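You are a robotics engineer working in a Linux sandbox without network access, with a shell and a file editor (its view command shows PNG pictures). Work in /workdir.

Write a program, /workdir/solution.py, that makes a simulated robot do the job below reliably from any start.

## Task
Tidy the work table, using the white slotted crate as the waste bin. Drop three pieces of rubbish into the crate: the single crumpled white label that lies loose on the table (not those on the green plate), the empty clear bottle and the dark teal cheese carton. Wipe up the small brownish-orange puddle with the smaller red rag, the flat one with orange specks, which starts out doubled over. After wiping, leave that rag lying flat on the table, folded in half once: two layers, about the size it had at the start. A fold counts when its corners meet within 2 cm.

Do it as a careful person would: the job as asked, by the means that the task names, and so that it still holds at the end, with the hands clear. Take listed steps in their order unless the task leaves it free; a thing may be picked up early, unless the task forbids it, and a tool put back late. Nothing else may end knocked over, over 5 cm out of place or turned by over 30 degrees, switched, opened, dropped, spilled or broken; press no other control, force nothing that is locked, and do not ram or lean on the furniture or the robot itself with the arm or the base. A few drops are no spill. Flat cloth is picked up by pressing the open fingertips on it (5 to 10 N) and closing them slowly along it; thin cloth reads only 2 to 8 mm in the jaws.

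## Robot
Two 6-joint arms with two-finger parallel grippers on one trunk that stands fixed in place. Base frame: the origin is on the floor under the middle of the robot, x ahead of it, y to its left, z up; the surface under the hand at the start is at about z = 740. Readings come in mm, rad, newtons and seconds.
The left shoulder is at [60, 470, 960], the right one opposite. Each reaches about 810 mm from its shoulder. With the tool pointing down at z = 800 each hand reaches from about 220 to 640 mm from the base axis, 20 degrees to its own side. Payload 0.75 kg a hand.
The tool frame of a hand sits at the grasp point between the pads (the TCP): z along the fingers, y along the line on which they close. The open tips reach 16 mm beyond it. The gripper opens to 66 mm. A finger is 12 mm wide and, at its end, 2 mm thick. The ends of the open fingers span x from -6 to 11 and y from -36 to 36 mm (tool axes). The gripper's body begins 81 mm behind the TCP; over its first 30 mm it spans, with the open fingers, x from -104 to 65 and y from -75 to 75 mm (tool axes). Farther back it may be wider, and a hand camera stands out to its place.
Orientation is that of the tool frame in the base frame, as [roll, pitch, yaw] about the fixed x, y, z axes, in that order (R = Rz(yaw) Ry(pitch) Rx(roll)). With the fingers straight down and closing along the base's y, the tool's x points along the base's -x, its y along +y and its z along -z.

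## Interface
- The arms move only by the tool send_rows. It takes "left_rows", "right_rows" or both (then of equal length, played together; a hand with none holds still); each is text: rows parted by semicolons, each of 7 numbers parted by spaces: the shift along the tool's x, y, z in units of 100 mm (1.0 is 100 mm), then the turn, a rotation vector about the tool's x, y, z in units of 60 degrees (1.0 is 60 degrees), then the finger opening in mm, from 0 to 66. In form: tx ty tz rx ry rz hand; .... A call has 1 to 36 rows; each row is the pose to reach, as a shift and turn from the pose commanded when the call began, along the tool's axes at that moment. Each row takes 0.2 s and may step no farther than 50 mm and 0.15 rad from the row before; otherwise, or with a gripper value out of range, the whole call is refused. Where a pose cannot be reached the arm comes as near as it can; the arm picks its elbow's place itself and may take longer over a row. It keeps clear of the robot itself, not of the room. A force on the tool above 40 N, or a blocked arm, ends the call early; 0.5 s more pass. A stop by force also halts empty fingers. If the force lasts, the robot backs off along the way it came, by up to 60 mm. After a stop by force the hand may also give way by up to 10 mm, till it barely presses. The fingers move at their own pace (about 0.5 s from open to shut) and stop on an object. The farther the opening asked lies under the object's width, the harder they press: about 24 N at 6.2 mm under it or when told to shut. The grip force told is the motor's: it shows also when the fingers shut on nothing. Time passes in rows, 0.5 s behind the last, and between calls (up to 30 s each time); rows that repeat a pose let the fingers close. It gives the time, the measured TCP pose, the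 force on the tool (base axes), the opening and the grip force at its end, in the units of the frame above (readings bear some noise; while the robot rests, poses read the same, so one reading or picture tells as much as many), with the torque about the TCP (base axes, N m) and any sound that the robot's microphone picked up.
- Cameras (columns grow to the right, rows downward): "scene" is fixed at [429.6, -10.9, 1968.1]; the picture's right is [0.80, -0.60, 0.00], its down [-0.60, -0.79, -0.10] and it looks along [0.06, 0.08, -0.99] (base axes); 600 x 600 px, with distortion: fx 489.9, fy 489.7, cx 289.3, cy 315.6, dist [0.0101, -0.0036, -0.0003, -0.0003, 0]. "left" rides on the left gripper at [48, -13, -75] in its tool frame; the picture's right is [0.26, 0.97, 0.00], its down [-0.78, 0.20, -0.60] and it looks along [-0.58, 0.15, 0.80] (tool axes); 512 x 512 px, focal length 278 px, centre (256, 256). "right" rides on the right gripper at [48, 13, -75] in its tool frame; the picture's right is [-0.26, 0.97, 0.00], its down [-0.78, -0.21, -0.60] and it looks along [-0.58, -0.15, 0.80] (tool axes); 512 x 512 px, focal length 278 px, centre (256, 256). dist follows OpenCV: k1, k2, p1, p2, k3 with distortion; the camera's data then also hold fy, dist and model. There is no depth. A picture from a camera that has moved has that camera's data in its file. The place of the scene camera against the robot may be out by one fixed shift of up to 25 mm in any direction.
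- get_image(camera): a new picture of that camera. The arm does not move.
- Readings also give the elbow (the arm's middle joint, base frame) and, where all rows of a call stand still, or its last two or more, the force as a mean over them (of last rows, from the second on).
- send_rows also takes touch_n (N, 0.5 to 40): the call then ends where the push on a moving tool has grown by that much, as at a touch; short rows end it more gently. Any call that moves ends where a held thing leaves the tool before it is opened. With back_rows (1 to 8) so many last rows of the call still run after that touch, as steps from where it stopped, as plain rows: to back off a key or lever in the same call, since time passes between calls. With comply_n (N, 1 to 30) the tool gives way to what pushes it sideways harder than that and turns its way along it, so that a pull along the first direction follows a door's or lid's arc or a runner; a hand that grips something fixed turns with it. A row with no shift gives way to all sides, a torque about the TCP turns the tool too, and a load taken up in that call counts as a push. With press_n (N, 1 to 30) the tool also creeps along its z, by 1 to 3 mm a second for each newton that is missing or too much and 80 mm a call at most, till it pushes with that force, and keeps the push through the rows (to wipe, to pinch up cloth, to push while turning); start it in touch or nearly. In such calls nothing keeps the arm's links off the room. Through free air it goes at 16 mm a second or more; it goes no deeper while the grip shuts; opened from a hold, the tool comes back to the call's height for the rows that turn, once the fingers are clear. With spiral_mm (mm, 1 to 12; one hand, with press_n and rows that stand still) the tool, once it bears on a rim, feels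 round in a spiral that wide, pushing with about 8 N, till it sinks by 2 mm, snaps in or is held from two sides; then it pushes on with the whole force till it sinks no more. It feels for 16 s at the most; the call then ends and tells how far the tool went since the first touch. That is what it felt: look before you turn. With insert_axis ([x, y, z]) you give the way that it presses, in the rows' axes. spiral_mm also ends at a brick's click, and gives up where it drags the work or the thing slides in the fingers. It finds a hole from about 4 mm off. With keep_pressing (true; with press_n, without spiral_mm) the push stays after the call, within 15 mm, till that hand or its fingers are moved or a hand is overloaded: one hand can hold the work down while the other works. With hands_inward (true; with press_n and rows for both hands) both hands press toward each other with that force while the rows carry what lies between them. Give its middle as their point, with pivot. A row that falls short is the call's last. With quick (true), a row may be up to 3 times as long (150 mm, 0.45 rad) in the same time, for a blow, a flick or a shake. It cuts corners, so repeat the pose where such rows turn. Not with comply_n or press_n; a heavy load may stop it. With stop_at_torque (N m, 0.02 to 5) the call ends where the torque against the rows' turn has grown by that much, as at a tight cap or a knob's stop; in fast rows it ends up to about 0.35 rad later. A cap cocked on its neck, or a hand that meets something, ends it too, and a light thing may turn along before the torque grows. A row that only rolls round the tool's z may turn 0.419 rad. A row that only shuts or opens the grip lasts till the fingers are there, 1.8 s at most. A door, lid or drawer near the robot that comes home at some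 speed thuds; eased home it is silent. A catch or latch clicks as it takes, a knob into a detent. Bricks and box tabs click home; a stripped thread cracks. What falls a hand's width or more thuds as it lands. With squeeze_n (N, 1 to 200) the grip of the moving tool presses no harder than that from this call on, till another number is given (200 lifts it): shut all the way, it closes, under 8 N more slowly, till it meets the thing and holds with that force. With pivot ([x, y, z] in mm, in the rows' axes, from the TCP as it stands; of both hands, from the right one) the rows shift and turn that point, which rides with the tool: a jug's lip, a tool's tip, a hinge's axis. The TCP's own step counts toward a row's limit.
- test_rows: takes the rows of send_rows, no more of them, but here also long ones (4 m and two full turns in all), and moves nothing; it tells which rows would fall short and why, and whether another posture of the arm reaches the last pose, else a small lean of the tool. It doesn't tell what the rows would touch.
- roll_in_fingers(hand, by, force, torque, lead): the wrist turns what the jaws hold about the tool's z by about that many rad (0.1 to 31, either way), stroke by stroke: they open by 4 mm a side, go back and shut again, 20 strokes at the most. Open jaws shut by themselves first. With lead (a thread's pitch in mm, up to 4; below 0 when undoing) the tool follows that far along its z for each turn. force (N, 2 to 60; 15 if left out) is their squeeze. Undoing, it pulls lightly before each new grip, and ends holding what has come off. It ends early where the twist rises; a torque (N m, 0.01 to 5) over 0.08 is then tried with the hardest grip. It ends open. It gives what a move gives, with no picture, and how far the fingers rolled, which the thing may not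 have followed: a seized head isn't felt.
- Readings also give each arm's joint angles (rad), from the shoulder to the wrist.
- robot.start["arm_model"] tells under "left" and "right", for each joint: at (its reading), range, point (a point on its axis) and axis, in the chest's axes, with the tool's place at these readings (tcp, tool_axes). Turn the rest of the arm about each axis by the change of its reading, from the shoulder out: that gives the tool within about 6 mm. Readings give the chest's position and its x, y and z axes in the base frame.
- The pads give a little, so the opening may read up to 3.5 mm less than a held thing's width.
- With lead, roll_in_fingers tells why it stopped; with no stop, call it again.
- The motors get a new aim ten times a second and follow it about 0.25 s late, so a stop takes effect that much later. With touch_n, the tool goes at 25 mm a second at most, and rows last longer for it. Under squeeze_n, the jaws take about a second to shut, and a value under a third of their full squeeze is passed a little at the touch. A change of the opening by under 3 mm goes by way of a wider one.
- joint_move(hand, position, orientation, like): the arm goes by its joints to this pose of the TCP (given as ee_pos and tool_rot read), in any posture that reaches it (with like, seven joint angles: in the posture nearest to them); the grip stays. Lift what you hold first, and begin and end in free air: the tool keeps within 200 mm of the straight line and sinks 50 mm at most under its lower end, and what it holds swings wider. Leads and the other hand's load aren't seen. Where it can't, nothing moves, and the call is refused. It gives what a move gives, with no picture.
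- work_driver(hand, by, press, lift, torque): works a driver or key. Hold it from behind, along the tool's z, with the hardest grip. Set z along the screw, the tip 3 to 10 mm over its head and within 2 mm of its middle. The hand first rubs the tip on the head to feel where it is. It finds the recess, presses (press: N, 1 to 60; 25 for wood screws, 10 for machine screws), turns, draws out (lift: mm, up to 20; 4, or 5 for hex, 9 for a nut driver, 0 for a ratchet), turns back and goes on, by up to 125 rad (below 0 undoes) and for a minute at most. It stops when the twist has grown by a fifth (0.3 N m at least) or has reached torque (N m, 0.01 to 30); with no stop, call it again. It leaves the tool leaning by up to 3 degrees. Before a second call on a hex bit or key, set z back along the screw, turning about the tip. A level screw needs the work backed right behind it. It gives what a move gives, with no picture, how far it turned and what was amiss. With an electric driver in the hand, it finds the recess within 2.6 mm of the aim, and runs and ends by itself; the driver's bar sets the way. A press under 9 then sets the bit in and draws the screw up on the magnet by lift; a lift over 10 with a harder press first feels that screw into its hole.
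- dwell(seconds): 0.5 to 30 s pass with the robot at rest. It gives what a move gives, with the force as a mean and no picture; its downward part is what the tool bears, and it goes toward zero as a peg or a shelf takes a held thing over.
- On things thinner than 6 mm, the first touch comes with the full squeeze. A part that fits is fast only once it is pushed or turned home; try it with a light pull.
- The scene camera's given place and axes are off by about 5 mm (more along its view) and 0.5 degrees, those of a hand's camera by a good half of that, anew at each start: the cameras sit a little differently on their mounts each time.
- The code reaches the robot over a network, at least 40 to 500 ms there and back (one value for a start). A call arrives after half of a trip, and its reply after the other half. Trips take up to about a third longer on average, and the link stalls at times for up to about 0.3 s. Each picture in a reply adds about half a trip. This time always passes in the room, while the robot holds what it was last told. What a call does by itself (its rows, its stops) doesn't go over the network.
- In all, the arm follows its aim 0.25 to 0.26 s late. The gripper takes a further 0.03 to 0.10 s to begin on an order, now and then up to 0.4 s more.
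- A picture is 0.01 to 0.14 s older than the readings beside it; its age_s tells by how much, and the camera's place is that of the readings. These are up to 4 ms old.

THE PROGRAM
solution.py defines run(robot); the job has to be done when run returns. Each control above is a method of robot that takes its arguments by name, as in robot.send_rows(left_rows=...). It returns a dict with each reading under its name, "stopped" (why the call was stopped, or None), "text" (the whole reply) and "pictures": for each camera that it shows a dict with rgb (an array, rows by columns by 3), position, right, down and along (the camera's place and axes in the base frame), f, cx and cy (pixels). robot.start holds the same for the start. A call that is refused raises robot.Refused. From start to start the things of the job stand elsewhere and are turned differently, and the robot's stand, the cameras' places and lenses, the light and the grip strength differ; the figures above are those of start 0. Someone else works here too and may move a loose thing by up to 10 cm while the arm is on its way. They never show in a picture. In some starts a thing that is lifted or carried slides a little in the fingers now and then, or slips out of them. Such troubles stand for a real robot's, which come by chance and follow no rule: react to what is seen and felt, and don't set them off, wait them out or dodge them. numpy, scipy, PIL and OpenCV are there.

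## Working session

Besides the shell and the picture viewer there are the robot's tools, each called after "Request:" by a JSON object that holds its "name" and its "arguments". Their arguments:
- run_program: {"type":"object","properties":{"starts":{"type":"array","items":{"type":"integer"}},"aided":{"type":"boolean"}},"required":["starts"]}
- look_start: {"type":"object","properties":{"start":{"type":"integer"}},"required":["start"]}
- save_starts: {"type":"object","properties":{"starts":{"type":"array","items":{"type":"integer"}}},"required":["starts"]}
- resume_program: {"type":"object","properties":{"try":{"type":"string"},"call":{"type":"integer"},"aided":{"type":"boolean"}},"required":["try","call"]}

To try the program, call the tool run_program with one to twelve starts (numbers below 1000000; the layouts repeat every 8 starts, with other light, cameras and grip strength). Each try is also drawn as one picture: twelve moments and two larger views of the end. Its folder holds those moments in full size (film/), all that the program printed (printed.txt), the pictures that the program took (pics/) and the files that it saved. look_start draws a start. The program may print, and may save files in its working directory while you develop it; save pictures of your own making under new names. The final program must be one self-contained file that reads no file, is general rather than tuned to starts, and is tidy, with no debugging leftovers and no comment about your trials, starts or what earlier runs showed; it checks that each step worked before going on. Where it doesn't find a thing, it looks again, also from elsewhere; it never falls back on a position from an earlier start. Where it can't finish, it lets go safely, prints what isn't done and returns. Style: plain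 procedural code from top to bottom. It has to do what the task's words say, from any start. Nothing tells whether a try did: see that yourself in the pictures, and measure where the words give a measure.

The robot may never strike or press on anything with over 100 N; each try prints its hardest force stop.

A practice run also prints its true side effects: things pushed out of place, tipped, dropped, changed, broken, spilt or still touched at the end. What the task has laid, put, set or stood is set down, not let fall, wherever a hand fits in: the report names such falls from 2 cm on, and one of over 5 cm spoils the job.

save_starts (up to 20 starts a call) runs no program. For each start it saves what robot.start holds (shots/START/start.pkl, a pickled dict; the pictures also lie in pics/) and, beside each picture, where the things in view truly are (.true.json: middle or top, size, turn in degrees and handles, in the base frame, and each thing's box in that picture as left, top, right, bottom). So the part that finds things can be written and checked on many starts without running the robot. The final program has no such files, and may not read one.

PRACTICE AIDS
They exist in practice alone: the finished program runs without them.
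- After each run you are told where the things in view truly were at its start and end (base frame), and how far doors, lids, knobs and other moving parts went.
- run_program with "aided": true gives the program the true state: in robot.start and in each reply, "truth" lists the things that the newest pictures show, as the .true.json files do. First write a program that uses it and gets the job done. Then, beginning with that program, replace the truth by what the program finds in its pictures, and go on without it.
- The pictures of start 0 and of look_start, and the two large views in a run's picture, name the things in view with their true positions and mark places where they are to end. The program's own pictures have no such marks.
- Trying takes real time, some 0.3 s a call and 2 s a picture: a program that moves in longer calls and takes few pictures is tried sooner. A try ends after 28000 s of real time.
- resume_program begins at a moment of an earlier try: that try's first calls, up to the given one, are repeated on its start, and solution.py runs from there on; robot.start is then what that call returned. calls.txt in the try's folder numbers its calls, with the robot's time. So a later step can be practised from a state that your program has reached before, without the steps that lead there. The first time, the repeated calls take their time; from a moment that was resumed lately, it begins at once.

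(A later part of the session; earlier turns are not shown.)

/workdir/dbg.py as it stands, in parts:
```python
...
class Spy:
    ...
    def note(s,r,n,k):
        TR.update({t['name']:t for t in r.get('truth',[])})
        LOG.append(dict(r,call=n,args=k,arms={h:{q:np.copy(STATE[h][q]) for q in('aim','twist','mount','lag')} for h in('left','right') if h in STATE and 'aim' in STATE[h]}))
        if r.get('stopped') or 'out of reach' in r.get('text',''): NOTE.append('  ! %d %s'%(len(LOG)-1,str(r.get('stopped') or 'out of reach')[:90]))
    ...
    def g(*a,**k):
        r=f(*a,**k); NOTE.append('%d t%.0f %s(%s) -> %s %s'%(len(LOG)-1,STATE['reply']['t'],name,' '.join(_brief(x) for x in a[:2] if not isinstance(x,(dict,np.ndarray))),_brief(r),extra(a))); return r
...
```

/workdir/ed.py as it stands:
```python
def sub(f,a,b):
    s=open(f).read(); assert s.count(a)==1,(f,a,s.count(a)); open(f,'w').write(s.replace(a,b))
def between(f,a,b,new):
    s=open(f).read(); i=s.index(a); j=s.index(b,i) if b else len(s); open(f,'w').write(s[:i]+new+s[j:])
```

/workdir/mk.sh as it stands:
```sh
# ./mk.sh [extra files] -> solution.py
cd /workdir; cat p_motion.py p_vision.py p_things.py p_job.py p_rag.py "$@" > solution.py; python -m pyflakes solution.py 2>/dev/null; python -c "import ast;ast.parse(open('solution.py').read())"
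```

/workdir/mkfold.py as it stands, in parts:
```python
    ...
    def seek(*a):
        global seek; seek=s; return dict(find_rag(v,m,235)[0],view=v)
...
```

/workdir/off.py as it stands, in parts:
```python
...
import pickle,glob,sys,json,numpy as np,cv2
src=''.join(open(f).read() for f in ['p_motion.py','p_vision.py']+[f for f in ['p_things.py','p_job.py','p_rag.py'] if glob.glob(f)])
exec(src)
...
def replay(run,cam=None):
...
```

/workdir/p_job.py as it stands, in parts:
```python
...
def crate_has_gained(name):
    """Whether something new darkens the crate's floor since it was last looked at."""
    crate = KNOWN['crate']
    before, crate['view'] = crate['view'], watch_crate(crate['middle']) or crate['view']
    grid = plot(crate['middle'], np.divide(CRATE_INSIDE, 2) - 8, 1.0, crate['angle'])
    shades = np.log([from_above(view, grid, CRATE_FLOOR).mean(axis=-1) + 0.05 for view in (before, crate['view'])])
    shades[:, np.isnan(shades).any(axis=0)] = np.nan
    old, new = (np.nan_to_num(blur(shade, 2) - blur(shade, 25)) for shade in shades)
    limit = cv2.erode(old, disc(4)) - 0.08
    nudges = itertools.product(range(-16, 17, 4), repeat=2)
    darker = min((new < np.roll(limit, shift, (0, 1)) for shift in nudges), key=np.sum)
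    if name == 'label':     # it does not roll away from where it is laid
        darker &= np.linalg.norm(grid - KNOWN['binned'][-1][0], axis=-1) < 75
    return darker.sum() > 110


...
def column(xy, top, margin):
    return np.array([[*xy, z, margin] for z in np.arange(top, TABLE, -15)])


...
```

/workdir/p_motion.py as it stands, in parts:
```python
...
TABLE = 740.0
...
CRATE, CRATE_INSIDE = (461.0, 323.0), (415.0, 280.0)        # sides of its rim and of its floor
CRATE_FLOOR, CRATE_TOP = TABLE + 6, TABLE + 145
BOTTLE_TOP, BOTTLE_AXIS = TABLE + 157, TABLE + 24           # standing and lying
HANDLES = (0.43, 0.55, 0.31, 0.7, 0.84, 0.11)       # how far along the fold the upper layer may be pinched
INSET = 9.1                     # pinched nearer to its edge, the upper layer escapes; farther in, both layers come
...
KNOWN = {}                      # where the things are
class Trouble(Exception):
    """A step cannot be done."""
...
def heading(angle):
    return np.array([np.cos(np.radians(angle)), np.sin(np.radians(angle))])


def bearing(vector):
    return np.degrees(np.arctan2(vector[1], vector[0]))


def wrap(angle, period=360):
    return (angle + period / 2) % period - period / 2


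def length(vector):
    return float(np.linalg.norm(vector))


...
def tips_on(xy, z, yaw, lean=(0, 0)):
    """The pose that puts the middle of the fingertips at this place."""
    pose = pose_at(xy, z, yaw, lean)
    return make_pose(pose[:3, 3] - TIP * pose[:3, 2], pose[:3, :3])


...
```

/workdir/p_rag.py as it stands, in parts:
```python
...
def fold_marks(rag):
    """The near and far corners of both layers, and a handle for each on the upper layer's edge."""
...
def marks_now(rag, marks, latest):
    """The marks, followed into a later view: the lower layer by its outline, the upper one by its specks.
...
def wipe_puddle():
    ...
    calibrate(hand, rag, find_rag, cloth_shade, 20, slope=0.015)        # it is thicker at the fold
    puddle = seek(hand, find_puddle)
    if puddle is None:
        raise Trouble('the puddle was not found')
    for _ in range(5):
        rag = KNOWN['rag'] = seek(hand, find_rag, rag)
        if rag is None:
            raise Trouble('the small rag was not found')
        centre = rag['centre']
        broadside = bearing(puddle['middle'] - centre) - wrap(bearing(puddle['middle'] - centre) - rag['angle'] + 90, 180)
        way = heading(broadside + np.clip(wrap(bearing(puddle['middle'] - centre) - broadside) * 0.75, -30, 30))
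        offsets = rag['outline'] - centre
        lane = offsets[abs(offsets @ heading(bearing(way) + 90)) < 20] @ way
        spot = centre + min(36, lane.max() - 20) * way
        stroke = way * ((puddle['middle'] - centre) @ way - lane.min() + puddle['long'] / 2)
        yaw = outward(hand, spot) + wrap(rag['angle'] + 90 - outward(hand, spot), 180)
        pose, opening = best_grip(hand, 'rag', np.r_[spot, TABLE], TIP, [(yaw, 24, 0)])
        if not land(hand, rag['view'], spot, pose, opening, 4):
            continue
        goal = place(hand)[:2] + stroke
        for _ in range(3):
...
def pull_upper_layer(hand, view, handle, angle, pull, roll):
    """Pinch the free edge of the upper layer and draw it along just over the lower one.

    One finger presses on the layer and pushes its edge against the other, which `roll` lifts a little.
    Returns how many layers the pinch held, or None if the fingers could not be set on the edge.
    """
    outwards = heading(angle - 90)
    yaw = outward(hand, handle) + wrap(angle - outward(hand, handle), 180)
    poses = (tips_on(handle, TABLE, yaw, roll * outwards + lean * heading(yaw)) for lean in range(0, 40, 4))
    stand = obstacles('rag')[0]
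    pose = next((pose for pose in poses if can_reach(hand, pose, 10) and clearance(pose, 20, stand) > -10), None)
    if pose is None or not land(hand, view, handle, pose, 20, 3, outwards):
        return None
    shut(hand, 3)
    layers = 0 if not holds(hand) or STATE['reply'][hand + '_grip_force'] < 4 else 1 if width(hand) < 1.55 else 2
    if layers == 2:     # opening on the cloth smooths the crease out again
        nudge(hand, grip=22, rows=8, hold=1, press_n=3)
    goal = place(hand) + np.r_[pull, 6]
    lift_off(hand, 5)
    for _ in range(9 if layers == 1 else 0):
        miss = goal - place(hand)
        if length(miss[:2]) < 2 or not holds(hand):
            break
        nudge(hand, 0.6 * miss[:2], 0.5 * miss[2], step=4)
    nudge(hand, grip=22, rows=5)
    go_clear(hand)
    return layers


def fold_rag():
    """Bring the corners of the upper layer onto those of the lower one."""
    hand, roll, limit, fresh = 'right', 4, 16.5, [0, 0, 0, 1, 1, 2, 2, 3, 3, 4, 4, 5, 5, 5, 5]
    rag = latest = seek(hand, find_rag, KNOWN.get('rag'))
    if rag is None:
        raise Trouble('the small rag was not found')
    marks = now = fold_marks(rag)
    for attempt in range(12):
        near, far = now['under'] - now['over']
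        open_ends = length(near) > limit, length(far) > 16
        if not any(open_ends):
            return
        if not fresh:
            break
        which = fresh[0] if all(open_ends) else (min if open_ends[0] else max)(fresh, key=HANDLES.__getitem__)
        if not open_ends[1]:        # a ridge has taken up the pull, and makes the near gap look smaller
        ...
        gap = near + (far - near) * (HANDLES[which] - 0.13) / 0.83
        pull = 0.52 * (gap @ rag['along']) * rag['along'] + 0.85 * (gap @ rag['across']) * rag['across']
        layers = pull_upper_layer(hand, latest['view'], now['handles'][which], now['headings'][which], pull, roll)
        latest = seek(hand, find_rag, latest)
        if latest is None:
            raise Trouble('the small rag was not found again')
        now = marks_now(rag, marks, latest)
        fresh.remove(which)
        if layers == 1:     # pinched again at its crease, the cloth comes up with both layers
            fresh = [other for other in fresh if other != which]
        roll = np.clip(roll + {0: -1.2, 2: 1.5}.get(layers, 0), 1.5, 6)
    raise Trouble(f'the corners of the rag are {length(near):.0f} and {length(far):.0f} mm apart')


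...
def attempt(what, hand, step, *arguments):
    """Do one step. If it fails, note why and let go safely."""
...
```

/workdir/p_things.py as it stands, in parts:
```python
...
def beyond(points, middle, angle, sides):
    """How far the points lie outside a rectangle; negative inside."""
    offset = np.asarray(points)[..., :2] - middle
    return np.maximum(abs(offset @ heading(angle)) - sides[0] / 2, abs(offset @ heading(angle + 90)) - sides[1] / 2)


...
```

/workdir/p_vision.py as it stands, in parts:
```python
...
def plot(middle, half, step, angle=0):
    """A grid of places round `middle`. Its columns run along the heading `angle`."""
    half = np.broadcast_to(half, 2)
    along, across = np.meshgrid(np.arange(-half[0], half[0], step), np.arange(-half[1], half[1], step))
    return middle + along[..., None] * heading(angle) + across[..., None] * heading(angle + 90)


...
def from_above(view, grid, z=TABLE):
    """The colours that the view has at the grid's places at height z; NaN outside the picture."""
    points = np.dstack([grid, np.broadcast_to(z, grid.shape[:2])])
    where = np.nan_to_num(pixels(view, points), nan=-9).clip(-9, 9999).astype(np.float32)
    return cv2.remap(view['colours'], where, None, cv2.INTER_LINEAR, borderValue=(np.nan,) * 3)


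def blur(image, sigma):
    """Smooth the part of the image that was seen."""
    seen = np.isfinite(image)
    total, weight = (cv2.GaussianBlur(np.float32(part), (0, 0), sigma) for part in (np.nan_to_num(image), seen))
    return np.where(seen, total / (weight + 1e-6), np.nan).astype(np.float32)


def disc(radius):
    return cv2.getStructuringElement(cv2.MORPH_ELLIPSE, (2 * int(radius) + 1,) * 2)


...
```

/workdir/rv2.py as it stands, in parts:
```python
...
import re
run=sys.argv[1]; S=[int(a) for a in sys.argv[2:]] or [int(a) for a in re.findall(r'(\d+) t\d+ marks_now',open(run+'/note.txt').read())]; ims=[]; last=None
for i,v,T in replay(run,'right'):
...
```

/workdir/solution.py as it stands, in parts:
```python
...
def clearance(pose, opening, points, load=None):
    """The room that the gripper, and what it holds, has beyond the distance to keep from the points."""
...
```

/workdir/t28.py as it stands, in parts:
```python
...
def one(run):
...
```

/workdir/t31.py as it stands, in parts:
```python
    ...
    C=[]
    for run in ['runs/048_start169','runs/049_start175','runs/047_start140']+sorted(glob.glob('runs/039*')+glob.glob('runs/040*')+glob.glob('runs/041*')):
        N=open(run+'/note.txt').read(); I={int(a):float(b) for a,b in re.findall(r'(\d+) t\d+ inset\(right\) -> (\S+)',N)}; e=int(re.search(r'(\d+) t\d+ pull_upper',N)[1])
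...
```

View /workdir/runs/049_start175/film.png

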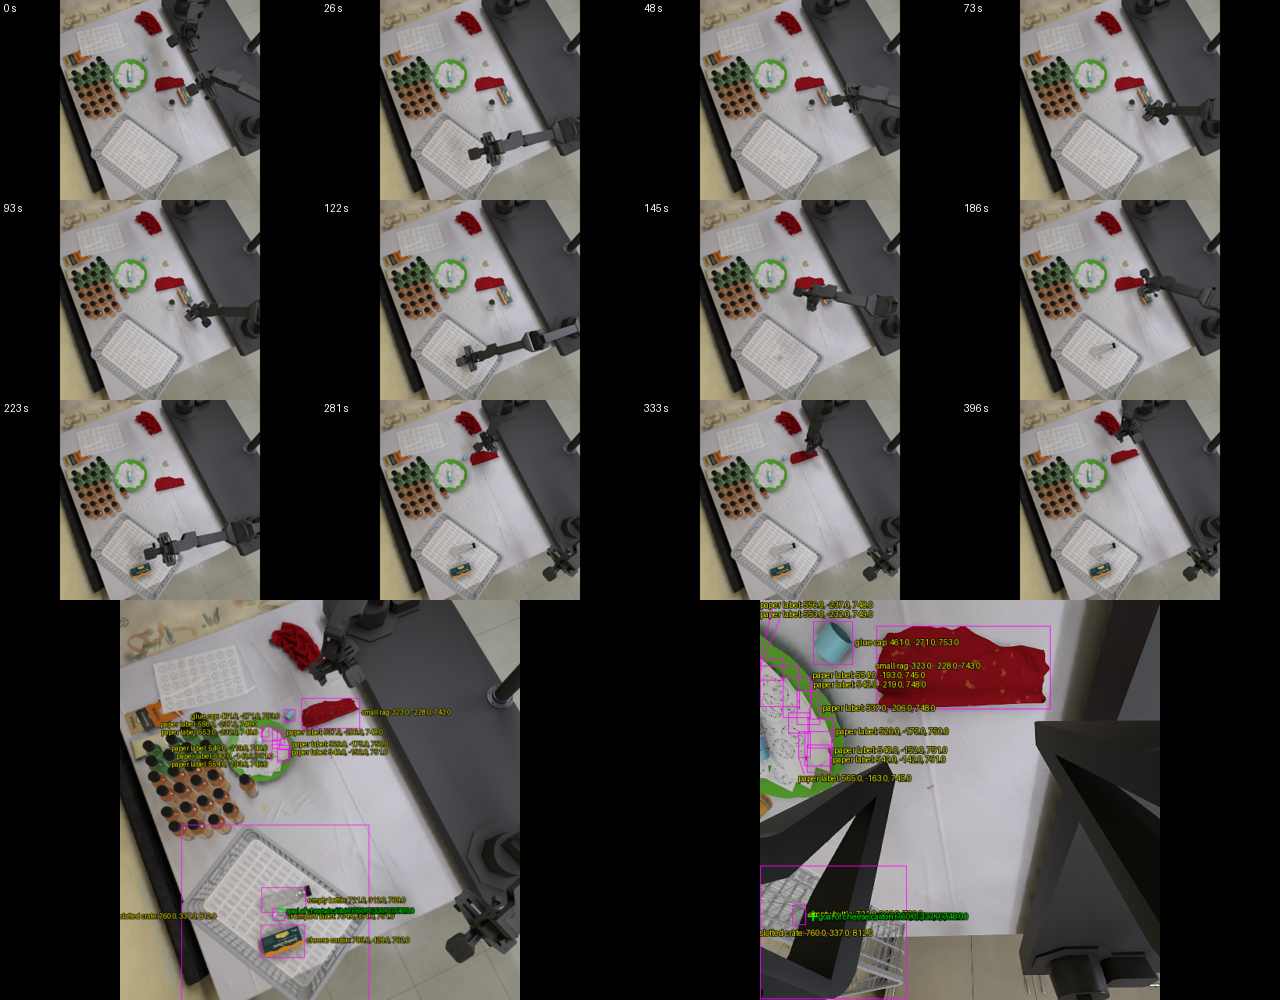

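```bash
cd /workdir && python - <<'EOF'
from ed import *
sub('p_motion.py',"HANDLES = (0.43, 0.55, 0.31, 0.7, 0.84, 0.11)","HANDLES = (0.43, 0.7, 0.84, 0.55, 0.31, 0.11)")
sub('p_rag.py',"""    poses = (tips_on(handle, TABLE, yaw, roll * outwards + lean * heading(yaw)) for lean in range(0, 40, 4))
""","""    leans = sorted(range(-16, 40, 4), key=abs)
    poses = (tips_on(handle, TABLE, yaw, roll * outwards + lean * heading(yaw)) for lean in leans)
""")
sub('p_rag.py',"clearance(pose, 20, stand) > -10","clearance(pose, 20, stand) > -13")
sub('p_rag.py',"""        if layers == 1:     # pinched again at its crease, the cloth comes up with both layers
""","""        if layers and which < 5:    # pinched again at a crease in its middle, the cloth comes up with both layers
""")
EOF
python mkfold.py "(nudge('right',grip=22,rows=8,hold=1,press_n=3),lift_off('right',5),nudge('right',grip=22,rows=5),go_clear('right'),2)[-1]" 040_start165:151 && sed -i 's/for attempt in range(12)/for attempt in range(5)/' solution.py
```

```text
(no output)
```

Request:
{"name": "resume_program", "arguments": {"try": "040_start165", "call": 151, "aided": true}}

```text
start 165: the program ran to its end; ended at 529 s after 110 calls; force stops 0; side effects: none; picture: runs/052_start165/film.png
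truly, at the start (base frame, mm): crumpled label middle [360.0, 200.0, 742.0], its own corners [[342.0, 220.0, 740.0], [338.0, 183.0, 742.0], [378.0, 180.0, 742.0], [382.0, 216.0, 740.0]], 100% lying open; slotted crate middle [708.0, 359.0, 812.0], turned -61.0 degrees; empty bottle middle [521.0, 8.0, 817.0], turned 78.0 degrees; cheese carton middle [320.0, 100.0, 757.0], turned -90.0 degrees; small rag middle [380.0, -20.0, 742.0], its own corners [[278.0, -24.0, 740.0], [300.0, -20.0, 743.0], [465.0, -64.0, 744.0], [446.0, -92.0, 740.0]], 69% lying open; white work table top [587.0, -84.0, 740.0], turned -90.0 degrees; bottle cap middle [521.0, 8.0, 888.0], turned 78.0 degrees; glue cap middle [461.0, -271.0, 753.0], turned -57.0 degrees; paper label middle [526.0, -175.0, 750.0], its own corners [[505.0, -192.0, 756.0], [510.0, -153.0, 756.0], [548.0, -157.0, 746.0], [543.0, -197.0, 745.0]], 100% lying open; paper label middle [542.0, -142.0, 751.0], its own corners [[557.0, -165.0, 745.0], [565.0, -126.0, 748.0], [528.0, -120.0, 762.0], [518.0, -157.0, 753.0]], 100% lying open; paper label middle [540.0, -152.0, 751.0], its own corners [[516.0, -141.0, 761.0], [552.0, -126.0, 752.0], [566.0, -163.0, 746.0], [528.0, -177.0, 749.0]], 100% lying open; paper label middle [537.0, -206.0, 748.0], its own corners [[516.0, -188.0, 753.0], [520.0, -228.0, 753.0], [559.0, -224.0, 746.0], [554.0, -184.0, 743.0]], 100% lying open; paper label middle [545.0, -219.0, 748.0], its own corners [[521.0, -204.0, 751.0], [531.0, -243.0, 753.0], [569.0, -233.0, 746.0], [559.0, -194.0, 745.0]], 100% lying open; paper label middle [554.0, -193.0, 745.0], its own corners [[566.0, -219.0, 744.0], [529.0, -205.0, 750.0], [543.0, -168.0, 746.0], [580.0, -182.0, 743.0]], 100% lying open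; paper label middle [581.0, -115.0, 750.0], its own corners [[608.0, -107.0, 750.0], [573.0, -89.0, 759.0], [554.0, -123.0, 751.0], [589.0, -141.0, 743.0]], 100% lying open; paper label middle [567.0, -169.0, 746.0], its own corners [[545.0, -187.0, 746.0], [585.0, -191.0, 744.0], [589.0, -151.0, 745.0], [549.0, -148.0, 749.0]], 100% lying open
truly, at the end (base frame, mm): crumpled label middle [728.0, 382.0, 749.0], its own corners [[744.0, 364.0, 749.0], [749.0, 389.0, 745.0], [713.0, 398.0, 752.0], [707.0, 372.0, 749.0]], 74% lying open; slotted crate middle [708.0, 359.0, 812.0], turned -61.0 degrees; empty bottle middle [653.0, 298.0, 769.0], turned -90.0 degrees; cheese carton middle [767.0, 441.0, 762.0], turned 12.0 degrees; small rag middle [335.0, -222.0, 743.0], its own corners [[239.0, -194.0, 740.0], [260.0, -198.0, 744.0], [390.0, -300.0, 744.0], [372.0, -307.0, 745.0]], 64% lying open; white work table top [587.0, -84.0, 740.0], turned -90.0 degrees; glue cap middle [461.0, -271.0, 753.0], turned -57.0 degrees; paper label middle [526.0, -175.0, 750.0], its own corners [[505.0, -192.0, 756.0], [510.0, -153.0, 756.0], [548.0, -157.0, 746.0], [543.0, -197.0, 745.0]], 100% lying open; paper label middle [537.0, -206.0, 748.0], its own corners [[516.0, -188.0, 753.0], [520.0, -228.0, 753.0], [559.0, -224.0, 746.0], [554.0, -184.0, 743.0]], 100% lying open; paper label middle [545.0, -219.0, 748.0], its own corners [[521.0, -204.0, 751.0], [531.0, -243.0, 753.0], [569.0, -233.0, 746.0], [559.0, -194.0, 745.0]], 100% lying open; paper label middle [540.0, -152.0, 751.0], its own corners [[516.0, -141.0, 761.0], [552.0, -126.0, 752.0], [566.0, -163.0, 746.0], [528.0, -177.0, 749.0]], 100% lying open; paper label middle [553.0, -232.0, 749.0], its own corners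 [[565.0, -207.0, 746.0], [528.0, -219.0, 752.0], [542.0, -256.0, 757.0], [578.0, -245.0, 746.0]], 100% lying open; paper label middle [542.0, -142.0, 751.0], its own corners [[557.0, -165.0, 745.0], [565.0, -126.0, 748.0], [528.0, -120.0, 762.0], [518.0, -157.0, 753.0]], 100% lying open; paper label middle [556.0, -237.0, 748.0], its own corners [[583.0, -244.0, 744.0], [562.0, -210.0, 743.0], [529.0, -231.0, 751.0], [551.0, -265.0, 753.0]], 100% lying open; paper label middle [554.0, -193.0, 745.0], its own corners [[566.0, -219.0, 744.0], [529.0, -205.0, 750.0], [543.0, -168.0, 746.0], [580.0, -182.0, 743.0]], 100% lying open; paper label middle [570.0, -221.0, 745.0], its own corners [[575.0, -249.0, 747.0], [598.0, -216.0, 743.0], [565.0, -193.0, 744.0], [543.0, -226.0, 749.0]], 100% lying open
TROUBLE the corners of the rag are 20 and 18 mm apart
040_start165:151 seen [22. 38.] TRUE [ 20.  -8.  14. -30.] = [21. 33.] top 751 | 11.0 9.9 0.0 g 11.7 seen [21. 33.] TRUE [ 19.  -8.  12. -28.] = [21. 31.] top 750 | 10.0 1.6 g 0.1 seen [20. 33.] TRUE [ 19.  -8.  14. -27.] = [21. 31.] top 750 | 8.6 1.2 g 33.6 seen [20. 18.] TRUE [ 20.  -8.  12. -14.] = [22. 19.] top 754 | 7.7 9.9 1.6 g 33.2 seen [21. 19.] TRUE [ 20.  -7.  12. -15.] = [22. 19.] top 753 |
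TRUE [ 20.  -7.  12. -15.] = [22. 19.] top 753 open 0.64 calls 111 cpu 14
```

```bash
cd /workdir && python - <<'EOF'
from ed import *
between('p_motion.py',"HANDLES = (","INSET =","HANDLES = (0.43, 0.84, 0.7, 0.11, 0.31)     # how far along the fold the upper layer may be pinched\n")
between('p_rag.py','def fold_rag','# ---------------------------------------------------------------- the job','''def fold_rag():
    """Bring the corners of the upper layer onto those of the lower one.

    A pull at the middle of its edge turns the whole layer. An end that stays open is then pulled by itself.
    """
    hand, roll, near_limit, tries = 'right', 4, 16.5, [3, 2, 2, 4, 2]
    rag = latest = seek(hand, find_rag, KNOWN.get('rag'))
    if rag is None:
        raise Trouble('the small rag was not found')
    marks = now = fold_marks(rag)
    while True:
        near, far = now['under'] - now['over']
        near_open, far_open = length(near) > near_limit, length(far) > 16
        if not (near_open or far_open):
            return
        if not far_open:        # a ridge has taken up the pull, and makes the near gap look smaller
            near_limit = 15
        useful = [(which, share) for which, share in enumerate(HANDLES)
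                  if tries[which] and (near_open or share > 0.5) and (far_open or share < 0.4)]
        if not useful:
            raise Trouble(f'the corners of the rag still look {length(near):.0f} and {length(far):.0f} mm apart')
        which, share = useful[0]
        gap = near + (far - near) * (share - 0.13) / 0.83
        pull = sum(gain * (gap @ rag[way]) * rag[way] for way, gain in (('along', 0.52), ('across', 0.42 + share)))
        layers = pull_upper_layer(hand, latest['view'], now['handles'][which], now['headings'][which], pull, roll)
        creased = layers and share > 0.2        # pinched there again, the cloth would come up with both layers
        tries[which] = 0 if creased else tries[which] - 1
        roll = np.clip(roll + {0: -1.2, 2: 1.5}.get(layers, 0), 1.5, 6)
        latest = seek(hand, find_rag, latest)
        if latest is None:
            raise Trouble('the small rag was not found again')
        now = marks_now(rag, marks, latest)


''')
EOF
awk 'length>120 {print FILENAME": "FNR": "$0}' p_*.py
```

```text
p_job.py: 43:     return [thing for thing in things if not crate or beyond(thing['middle'], crate['middle'], crate['angle'], CRATE) > 0]
p_job.py: 146:     rings = [(CRATE, CRATE_TOP)] + [(np.add(CRATE_INSIDE, 16 - depth / 9), CRATE_TOP - depth) for depth in range(0, 130, 15)]
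p_job.py: 161:         parts.append(np.r_[column(bottle['middle'], BOTTLE_TOP - 17, 35), column(bottle['middle'], BOTTLE_TOP - 55, 43)])
p_rag.py: 177:         broadside = bearing(puddle['middle'] - centre) - wrap(bearing(puddle['middle'] - centre) - rag['angle'] + 90, 180)
p_rag.py: 297:             rubbish = [piece for piece in rubbish if not attempt(f'binning the {piece[0]}', 'left', bin_rubbish, *piece)]
p_things.py: 61:             if (flat and (misfit < 0.75 and teal[patch['mask']].mean() > 0.15 or view['camera'] == 'scene' and alone > 0.3)
p_things.py: 110:             body = from_above(view, plot(cap['middle'] + 80 * heading(cap['angle']), (60, 20), 4, cap['angle']), cap['z'])
p_things.py: 137:         if not (150 < patch['area'] < 2400 and patch['long'] < 60 and patch['short'] > 14 and pale[inside].mean() > 0.9):
```

```bash
cd /workdir && python - <<'EOF'
from ed import *
sub('p_job.py',"""    return [thing for thing in things if not crate or beyond(thing['middle'], crate['middle'], crate['angle'], CRATE) > 0]
""","""    return [thing for thing in things
            if not crate or beyond(thing['middle'], crate['middle'], crate['angle'], CRATE) > 0]
""")
sub('p_job.py',"""    rings = [(CRATE, CRATE_TOP)] + [(np.add(CRATE_INSIDE, 16 - depth / 9), CRATE_TOP - depth) for depth in range(0, 130, 15)]
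""","""    rings = [(CRATE, CRATE_TOP)]
    rings += [(np.add(CRATE_INSIDE, 16 - depth / 9), CRATE_TOP - depth) for depth in range(0, 130, 15)]
""")
sub('p_job.py',"""        parts.append(np.r_[column(bottle['middle'], BOTTLE_TOP - 17, 35), column(bottle['middle'], BOTTLE_TOP - 55, 43)])
""","""        neck, body = column(bottle['middle'], BOTTLE_TOP - 17, 35), column(bottle['middle'], BOTTLE_TOP - 55, 43)
        parts.append(np.r_[neck, body])
""")
sub('p_rag.py',"""        centre = rag['centre']
        broadside = bearing(puddle['middle'] - centre) - wrap(bearing(puddle['middle'] - centre) - rag['angle'] + 90, 180)
        way = heading(broadside + np.clip(wrap(bearing(puddle['middle'] - centre) - broadside) * 0.75, -30, 30))
""","""        centre = rag['centre']
        straight = bearing(puddle['middle'] - centre)
        askew = wrap(straight - rag['angle'] + 90, 180)
        way = heading(straight - askew + np.clip(0.75 * askew, -30, 30))
""")
sub('p_rag.py',"""            rubbish = [piece for piece in rubbish if not attempt(f'binning the {piece[0]}', 'left', bin_rubbish, *piece)]
""","""            rubbish = [piece for piece in rubbish
                       if not attempt(f'binning the {piece[0]}', 'left', bin_rubbish, *piece)]
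""")
sub('p_things.py',"""            if (flat and (misfit < 0.75 and teal[patch['mask']].mean() > 0.15 or view['camera'] == 'scene' and alone > 0.3)
                    or misfit < 0.25 and alone > 0.55):
""","""            likely = misfit < 0.75 and teal[patch['mask']].mean() > 0.15 or view['camera'] == 'scene' and alone > 0.3
            if flat and likely or misfit < 0.25 and alone > 0.55:
""")
sub('p_things.py',"""            body = from_above(view, plot(cap['middle'] + 80 * heading(cap['angle']), (60, 20), 4, cap['angle']), cap['z'])
""","""            grid = plot(cap['middle'] + 80 * heading(cap['angle']), (60, 20), 4, cap['angle'])
            body = from_above(view, grid, cap['z'])
""")
sub('p_things.py',"""        if not (150 < patch['area'] < 2400 and patch['long'] < 60 and patch['short'] > 14 and pale[inside].mean() > 0.9):
            continue
""","""        sized = 150 < patch['area'] < 2400 and patch['long'] < 60 and patch['short'] > 14
        if not (sized and pale[inside].mean() > 0.9):
            continue
""")
EOF
awk 'length>120 {print FILENAME": "FNR": "$0}' p_*.py
cat > t33.py <<'EOF'
# what darkens the crate's whole floor at each check for the label
from off import *
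import re
for run in sorted(glob.glob('runs/037*')+glob.glob('runs/040*')+glob.glob('runs/033*')+glob.glob('runs/030_start34')):
    N=open(run+'/note.txt').read(); m=re.search(r'(\d+) t\d+ locate_crate\(\) -> None \{middle=\[([^\]]*)\] angle=([\d.]+)',N)
    if not m: continue
    G=[(int(a),b) for a,b in re.findall(r'(\d+) t\d+ crate_has_gained\((?:label)?\) -> (\w+)',N)][:2 if 'gained(label' in N else 1]
    if not G: continue
    idx=[int(m[1])]+[g[0] for g in G]; V={}; mid=np.array(m[2].split(),float); grid=plot(mid,np.divide(CRATE_INSIDE,2)-8,1.0,float(m[3])); out=[]; prev=None
    for i,v,T in replay(run,'left'):
        if i>idx[-1]: break
        if i not in idx: continue
        if prev is not None:
            shades=np.log([from_above(w,grid,CRATE_FLOOR).mean(axis=-1)+.05 for w in (prev,v)]); shades[:,np.isnan(shades).any(axis=0)]=np.nan
            old,new=(np.nan_to_num(blur(s,2)-blur(s,25)) for s in shades); limit=cv2.erode(old,disc(4))-.08
            d=min((new<np.roll(limit,s,(0,1)) for s in itertools.product(range(-16,17,4),repeat=2)),key=np.sum); c=np.array(T['crumpled label']['centre']); at=np.linalg.norm(grid-c[:2],axis=-1)<40
            out.append('%s at label %d elsewhere %d (%s z%d)'%(dict(G)[i],(d&at).sum(),(d&~at).sum(),(c[:2]-mid).round(),c[2]))
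        prev=v
    print(run[5:],*out,sep=' | ')
EOF
python t33.py
```

```text
030_start34 | True at label 0 elsewhere 2821 ([-1377.  -479.] z4)
033_start33 | True at label 389 elsewhere 0 ([-51.  22.] z750)
033_start34 | True at label 580 elsewhere 28 ([-32. -43.] z749)
033_start36 | True at label 182 elsewhere 0 ([ 142. -116.] z750)
033_start37 | True at label 420 elsewhere 235 ([-70. -30.] z749)
033_start43 | True at label 235 elsewhere 0 ([-84.  30.] z753)
033_start46 | True at label 381 elsewhere 23 ([-18. -58.] z751)
033_start47 | True at label 320 elsewhere 72 ([ 2. 74.] z749)
033_start48 | True at label 0 elsewhere 135 ([-2697. -2145.] z5)
037_start104 | True at label 475 elsewhere 6 ([-20.  56.] z751)
037_start105 | True at label 310 elsewhere 0 ([-46. -22.] z754)
037_start106 | True at label 628 elsewhere 5 ([-40. -30.] z749)
037_start107 | True at label 463 elsewhere 8 ([-14.  38.] z749)
037_start108 | True at label 613 elsewhere 0 ([-15.  -8.] z749)
037_start109 | True at label 531 elsewhere 0 ([45. 27.] z749)
037_start110 | True at label 265 elsewhere 59 ([-33. -71.] z753)
037_start111 | False at label 0 elsewhere 11 ([-433. -127.] z742) | False at label 0 elsewhere 0 ([-433. -127.] z742)
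040_start160 | False at label 218 elsewhere 32 ([78. 66.] z752) | False at label 0 elsewhere 0 ([77. 66.] z752)
040_start161 | True at label 462 elsewhere 37 ([-43.  18.] z751)
040_start162 | True at label 585 elsewhere 0 ([-40. -34.] z751)
040_start163 | True at label 604 elsewhere 16 ([-15.  38.] z749)
040_start164 | True at label 518 elsewhere 9 ([-29. -52.] z751)
040_start165 | True at label 614 elsewhere 56 ([32. 14.] z749)
040_start166 | True at label 479 elsewhere 0 ([ -9. -64.] z752)
040_start167 | True at label 348 elsewhere 8 ([-24.  25.] z751)
040_start175 | True at label 672 elsewhere 54 ([-20.  28.] z751)
040_start183 | True at label 380 elsewhere 158 ([-24.  26.] z752)
```

```bash
cd /workdir && python - <<'EOF'
from ed import *
sub('p_job.py','''    """Whether something new darkens the crate's floor since it was last looked at."""
''','''    """Whether something new darkens the crate's floor since it was last looked at; for the label, where it was laid.

    A label that has hopped away from there is still noted as seen in the crate.
    """
''')
sub('p_job.py',"""    if name == 'label':     # it does not roll away from where it is laid
        darker &= np.linalg.norm(grid - KNOWN['binned'][-1][0], axis=-1) < 75
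    return darker.sum() > 110
""","""    expected = np.linalg.norm(grid - KNOWN['binned'][-1][0], axis=-1) < (75 if name == 'label' else np.inf)
    gained = darker[expected].sum() > 110
    if gained or darker.sum() > 180:
        KNOWN['seen in crate'].add(name)
    return gained
""")
sub('p_job.py',"""            continue
        KNOWN['seen in crate'].add(name)
        if arrived or name == 'label':
""","""        elif arrived or name == 'label':
""")
EOF
./mk.sh; sed -n '/^def bin_rubbish/,/^def survey/p' solution.py; python - <<'EOF'
import ast,re,builtins
src=open('/workdir/solution.py').read(); t=ast.parse(src)
names=[n.name for n in t.body if isinstance(n,(ast.FunctionDef,ast.ClassDef))]+[x.id for n in t.body if isinstance(n,ast.Assign) for tg in n.targets for x in ast.walk(tg) if isinstance(x,ast.Name)]
print('unused:',[n for n in names if len(re.findall(r'\b'+n+r'\b',src))<2], 'twice:',[n for n in set(names) if names.count(n)>1])
for f in [n for n in t.body if isinstance(n,ast.FunctionDef)]:
    st={x.id for x in ast.walk(f) if isinstance(x,ast.Name) and isinstance(x.ctx,ast.Store)}|{a.arg for x in ast.walk(f) if isinstance(x,ast.arguments) for a in x.args+[y for y in (x.vararg,x.kwarg) if y]}|{x.name for x in ast.walk(f) if isinstance(x,(ast.FunctionDef,ast.ExceptHandler))}
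    ld={x.id for x in ast.walk(f) if isinstance(x,ast.Name) and isinstance(x.ctx,ast.Load)}
    un=st-ld-{'_',f.name,None}; und=ld-st-set(names)-set(dir(builtins))-{'np','cv2','functools','itertools','binary_fill_holes','least_squares','Rotation'}
    if un or und: print(f.name,'unused',un,'undefined',und)
print(len(src.split('\n')),max(map(len,src.split('\n'))))
EOF
grep -n "#" solution.py | grep -v -- "-----" | cut -c1-150
```

```text
def bin_rubbish(name, finder, take):
    """Take one piece of rubbish to the crate; if it is missed or lost, look for it again."""
    hand = 'left'
    if 'crate' not in KNOWN:
        locate_crate()
    for _ in range(6):
        thing = KNOWN[name] = seek(hand, finder, KNOWN.get(name))
        if thing is None and name in KNOWN['seen in crate']:
            return
        if thing is None:
            raise Trouble(f'the {name} is neither on the table nor to be seen in the crate')
        load = take(hand, thing)
        if load is None:
            go_clear(hand)
            continue
        go_clear(hand, load)
        if not holds(hand) and (name != 'label' or label_stayed(hand, thing, aim(hand)[:2, 1])):
            continue
        before = len(KNOWN['binned'])
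        arrived = put_in_crate(hand, name, load)
        gained = crate_has_gained(name)
        if name == 'label' and not gained:      # it may cling to a finger
            del KNOWN['binned'][before:]
            nudge(hand, grip=0, rows=4)
            put_in_crate(hand, name, load)
            gained = crate_has_gained(name)
        if not gained:
            del KNOWN['binned'][before:]
        elif arrived or name == 'label':
            KNOWN[name] = None
            return
    raise Trouble(f'the {name} could not be carried to the crate')


def survey():
unused: [] twice: []
1456 120
15:TIP = 16.0                      # the fingertips lie this far beyond the TCP
20:CRATE, CRATE_INSIDE = (461.0, 323.0), (415.0, 280.0)        # sides of its rim and of its floor
22:BOTTLE_TOP, BOTTLE_AXIS = TABLE + 157, TABLE + 24           # standing and lying
23:HANDLES = (0.43, 0.84, 0.7, 0.11, 0.31)     # how far along the fold the upper layer may be pinched
24:INSET = 9.1                     # pinched nearer to its edge, the upper layer escapes; farther in, both layers come
25:CARTON_FACES = ((122, 58, 35), (122, 35, 58), (58, 35, 122))    # sides of the top face, and its height
26:SAFE = 955.0                    # a hand at this height passes over all on the table
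27:STAND_EDGE = 188.0              # the robot's own stand overhangs the table this far
32:STATE = {}                      # the robot, its last reply, and what is known of each arm
33:KNOWN = {}                      # where the things are
173:            creep = place(hand)[2] - 16 - arm['aim'][2, 3]      # pressing leaves the aim under the hand
581:        if flat and view['camera'] == 'scene':      # from afar the glossy teal turns grey, but the stripe shows
660:    masks = pale & (green > 0.008) | (detail > 0.022), pale & (detail > 0.02)       # shadows are greenish too
983:    bearing_part = 2.5 - 6 * np.clip(pose[2, 0] / 0.2, -1, 1)       # leaning fingertips touch with one corner
1033:    if bottle['lying']:     # it may swing down in the fingers
1089:        KNOWN['binned'].append((below(pose, load), TABLE + 45))     # something is in the way there
1126:        if name == 'label' and not gained:      # it may cling to a finger
1188:    over = [near[np.argmax(near @ [-0.42, 1])] - [4, 7], far[np.argmax(far @ [1, 1])] - [0, 3]]     # less the shadow
1281:            shift += (bias + (edge if abs(edge) < 5 else 0)) * outwards     # a finger may hide the edge
1316:    calibrate(hand, rag, find_rag, cloth_shade, 20, slope=0.015)        # it is thicker at the fold
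1365:    if layers == 2:     # opening on the cloth smooths the crease out again
1394:        if not far_open:        # a ridge has taken up the pull, and makes the near gap look smaller
1404:        creased = layers and share > 0.2        # pinched there again, the cloth would come up with both layers
1445:        for _ in range(2):      # a piece that was hemmed in may be free once the others are gone
```

```bash
cd /workdir && cp solution.py final_v1.py
```

```text
(no output)
```

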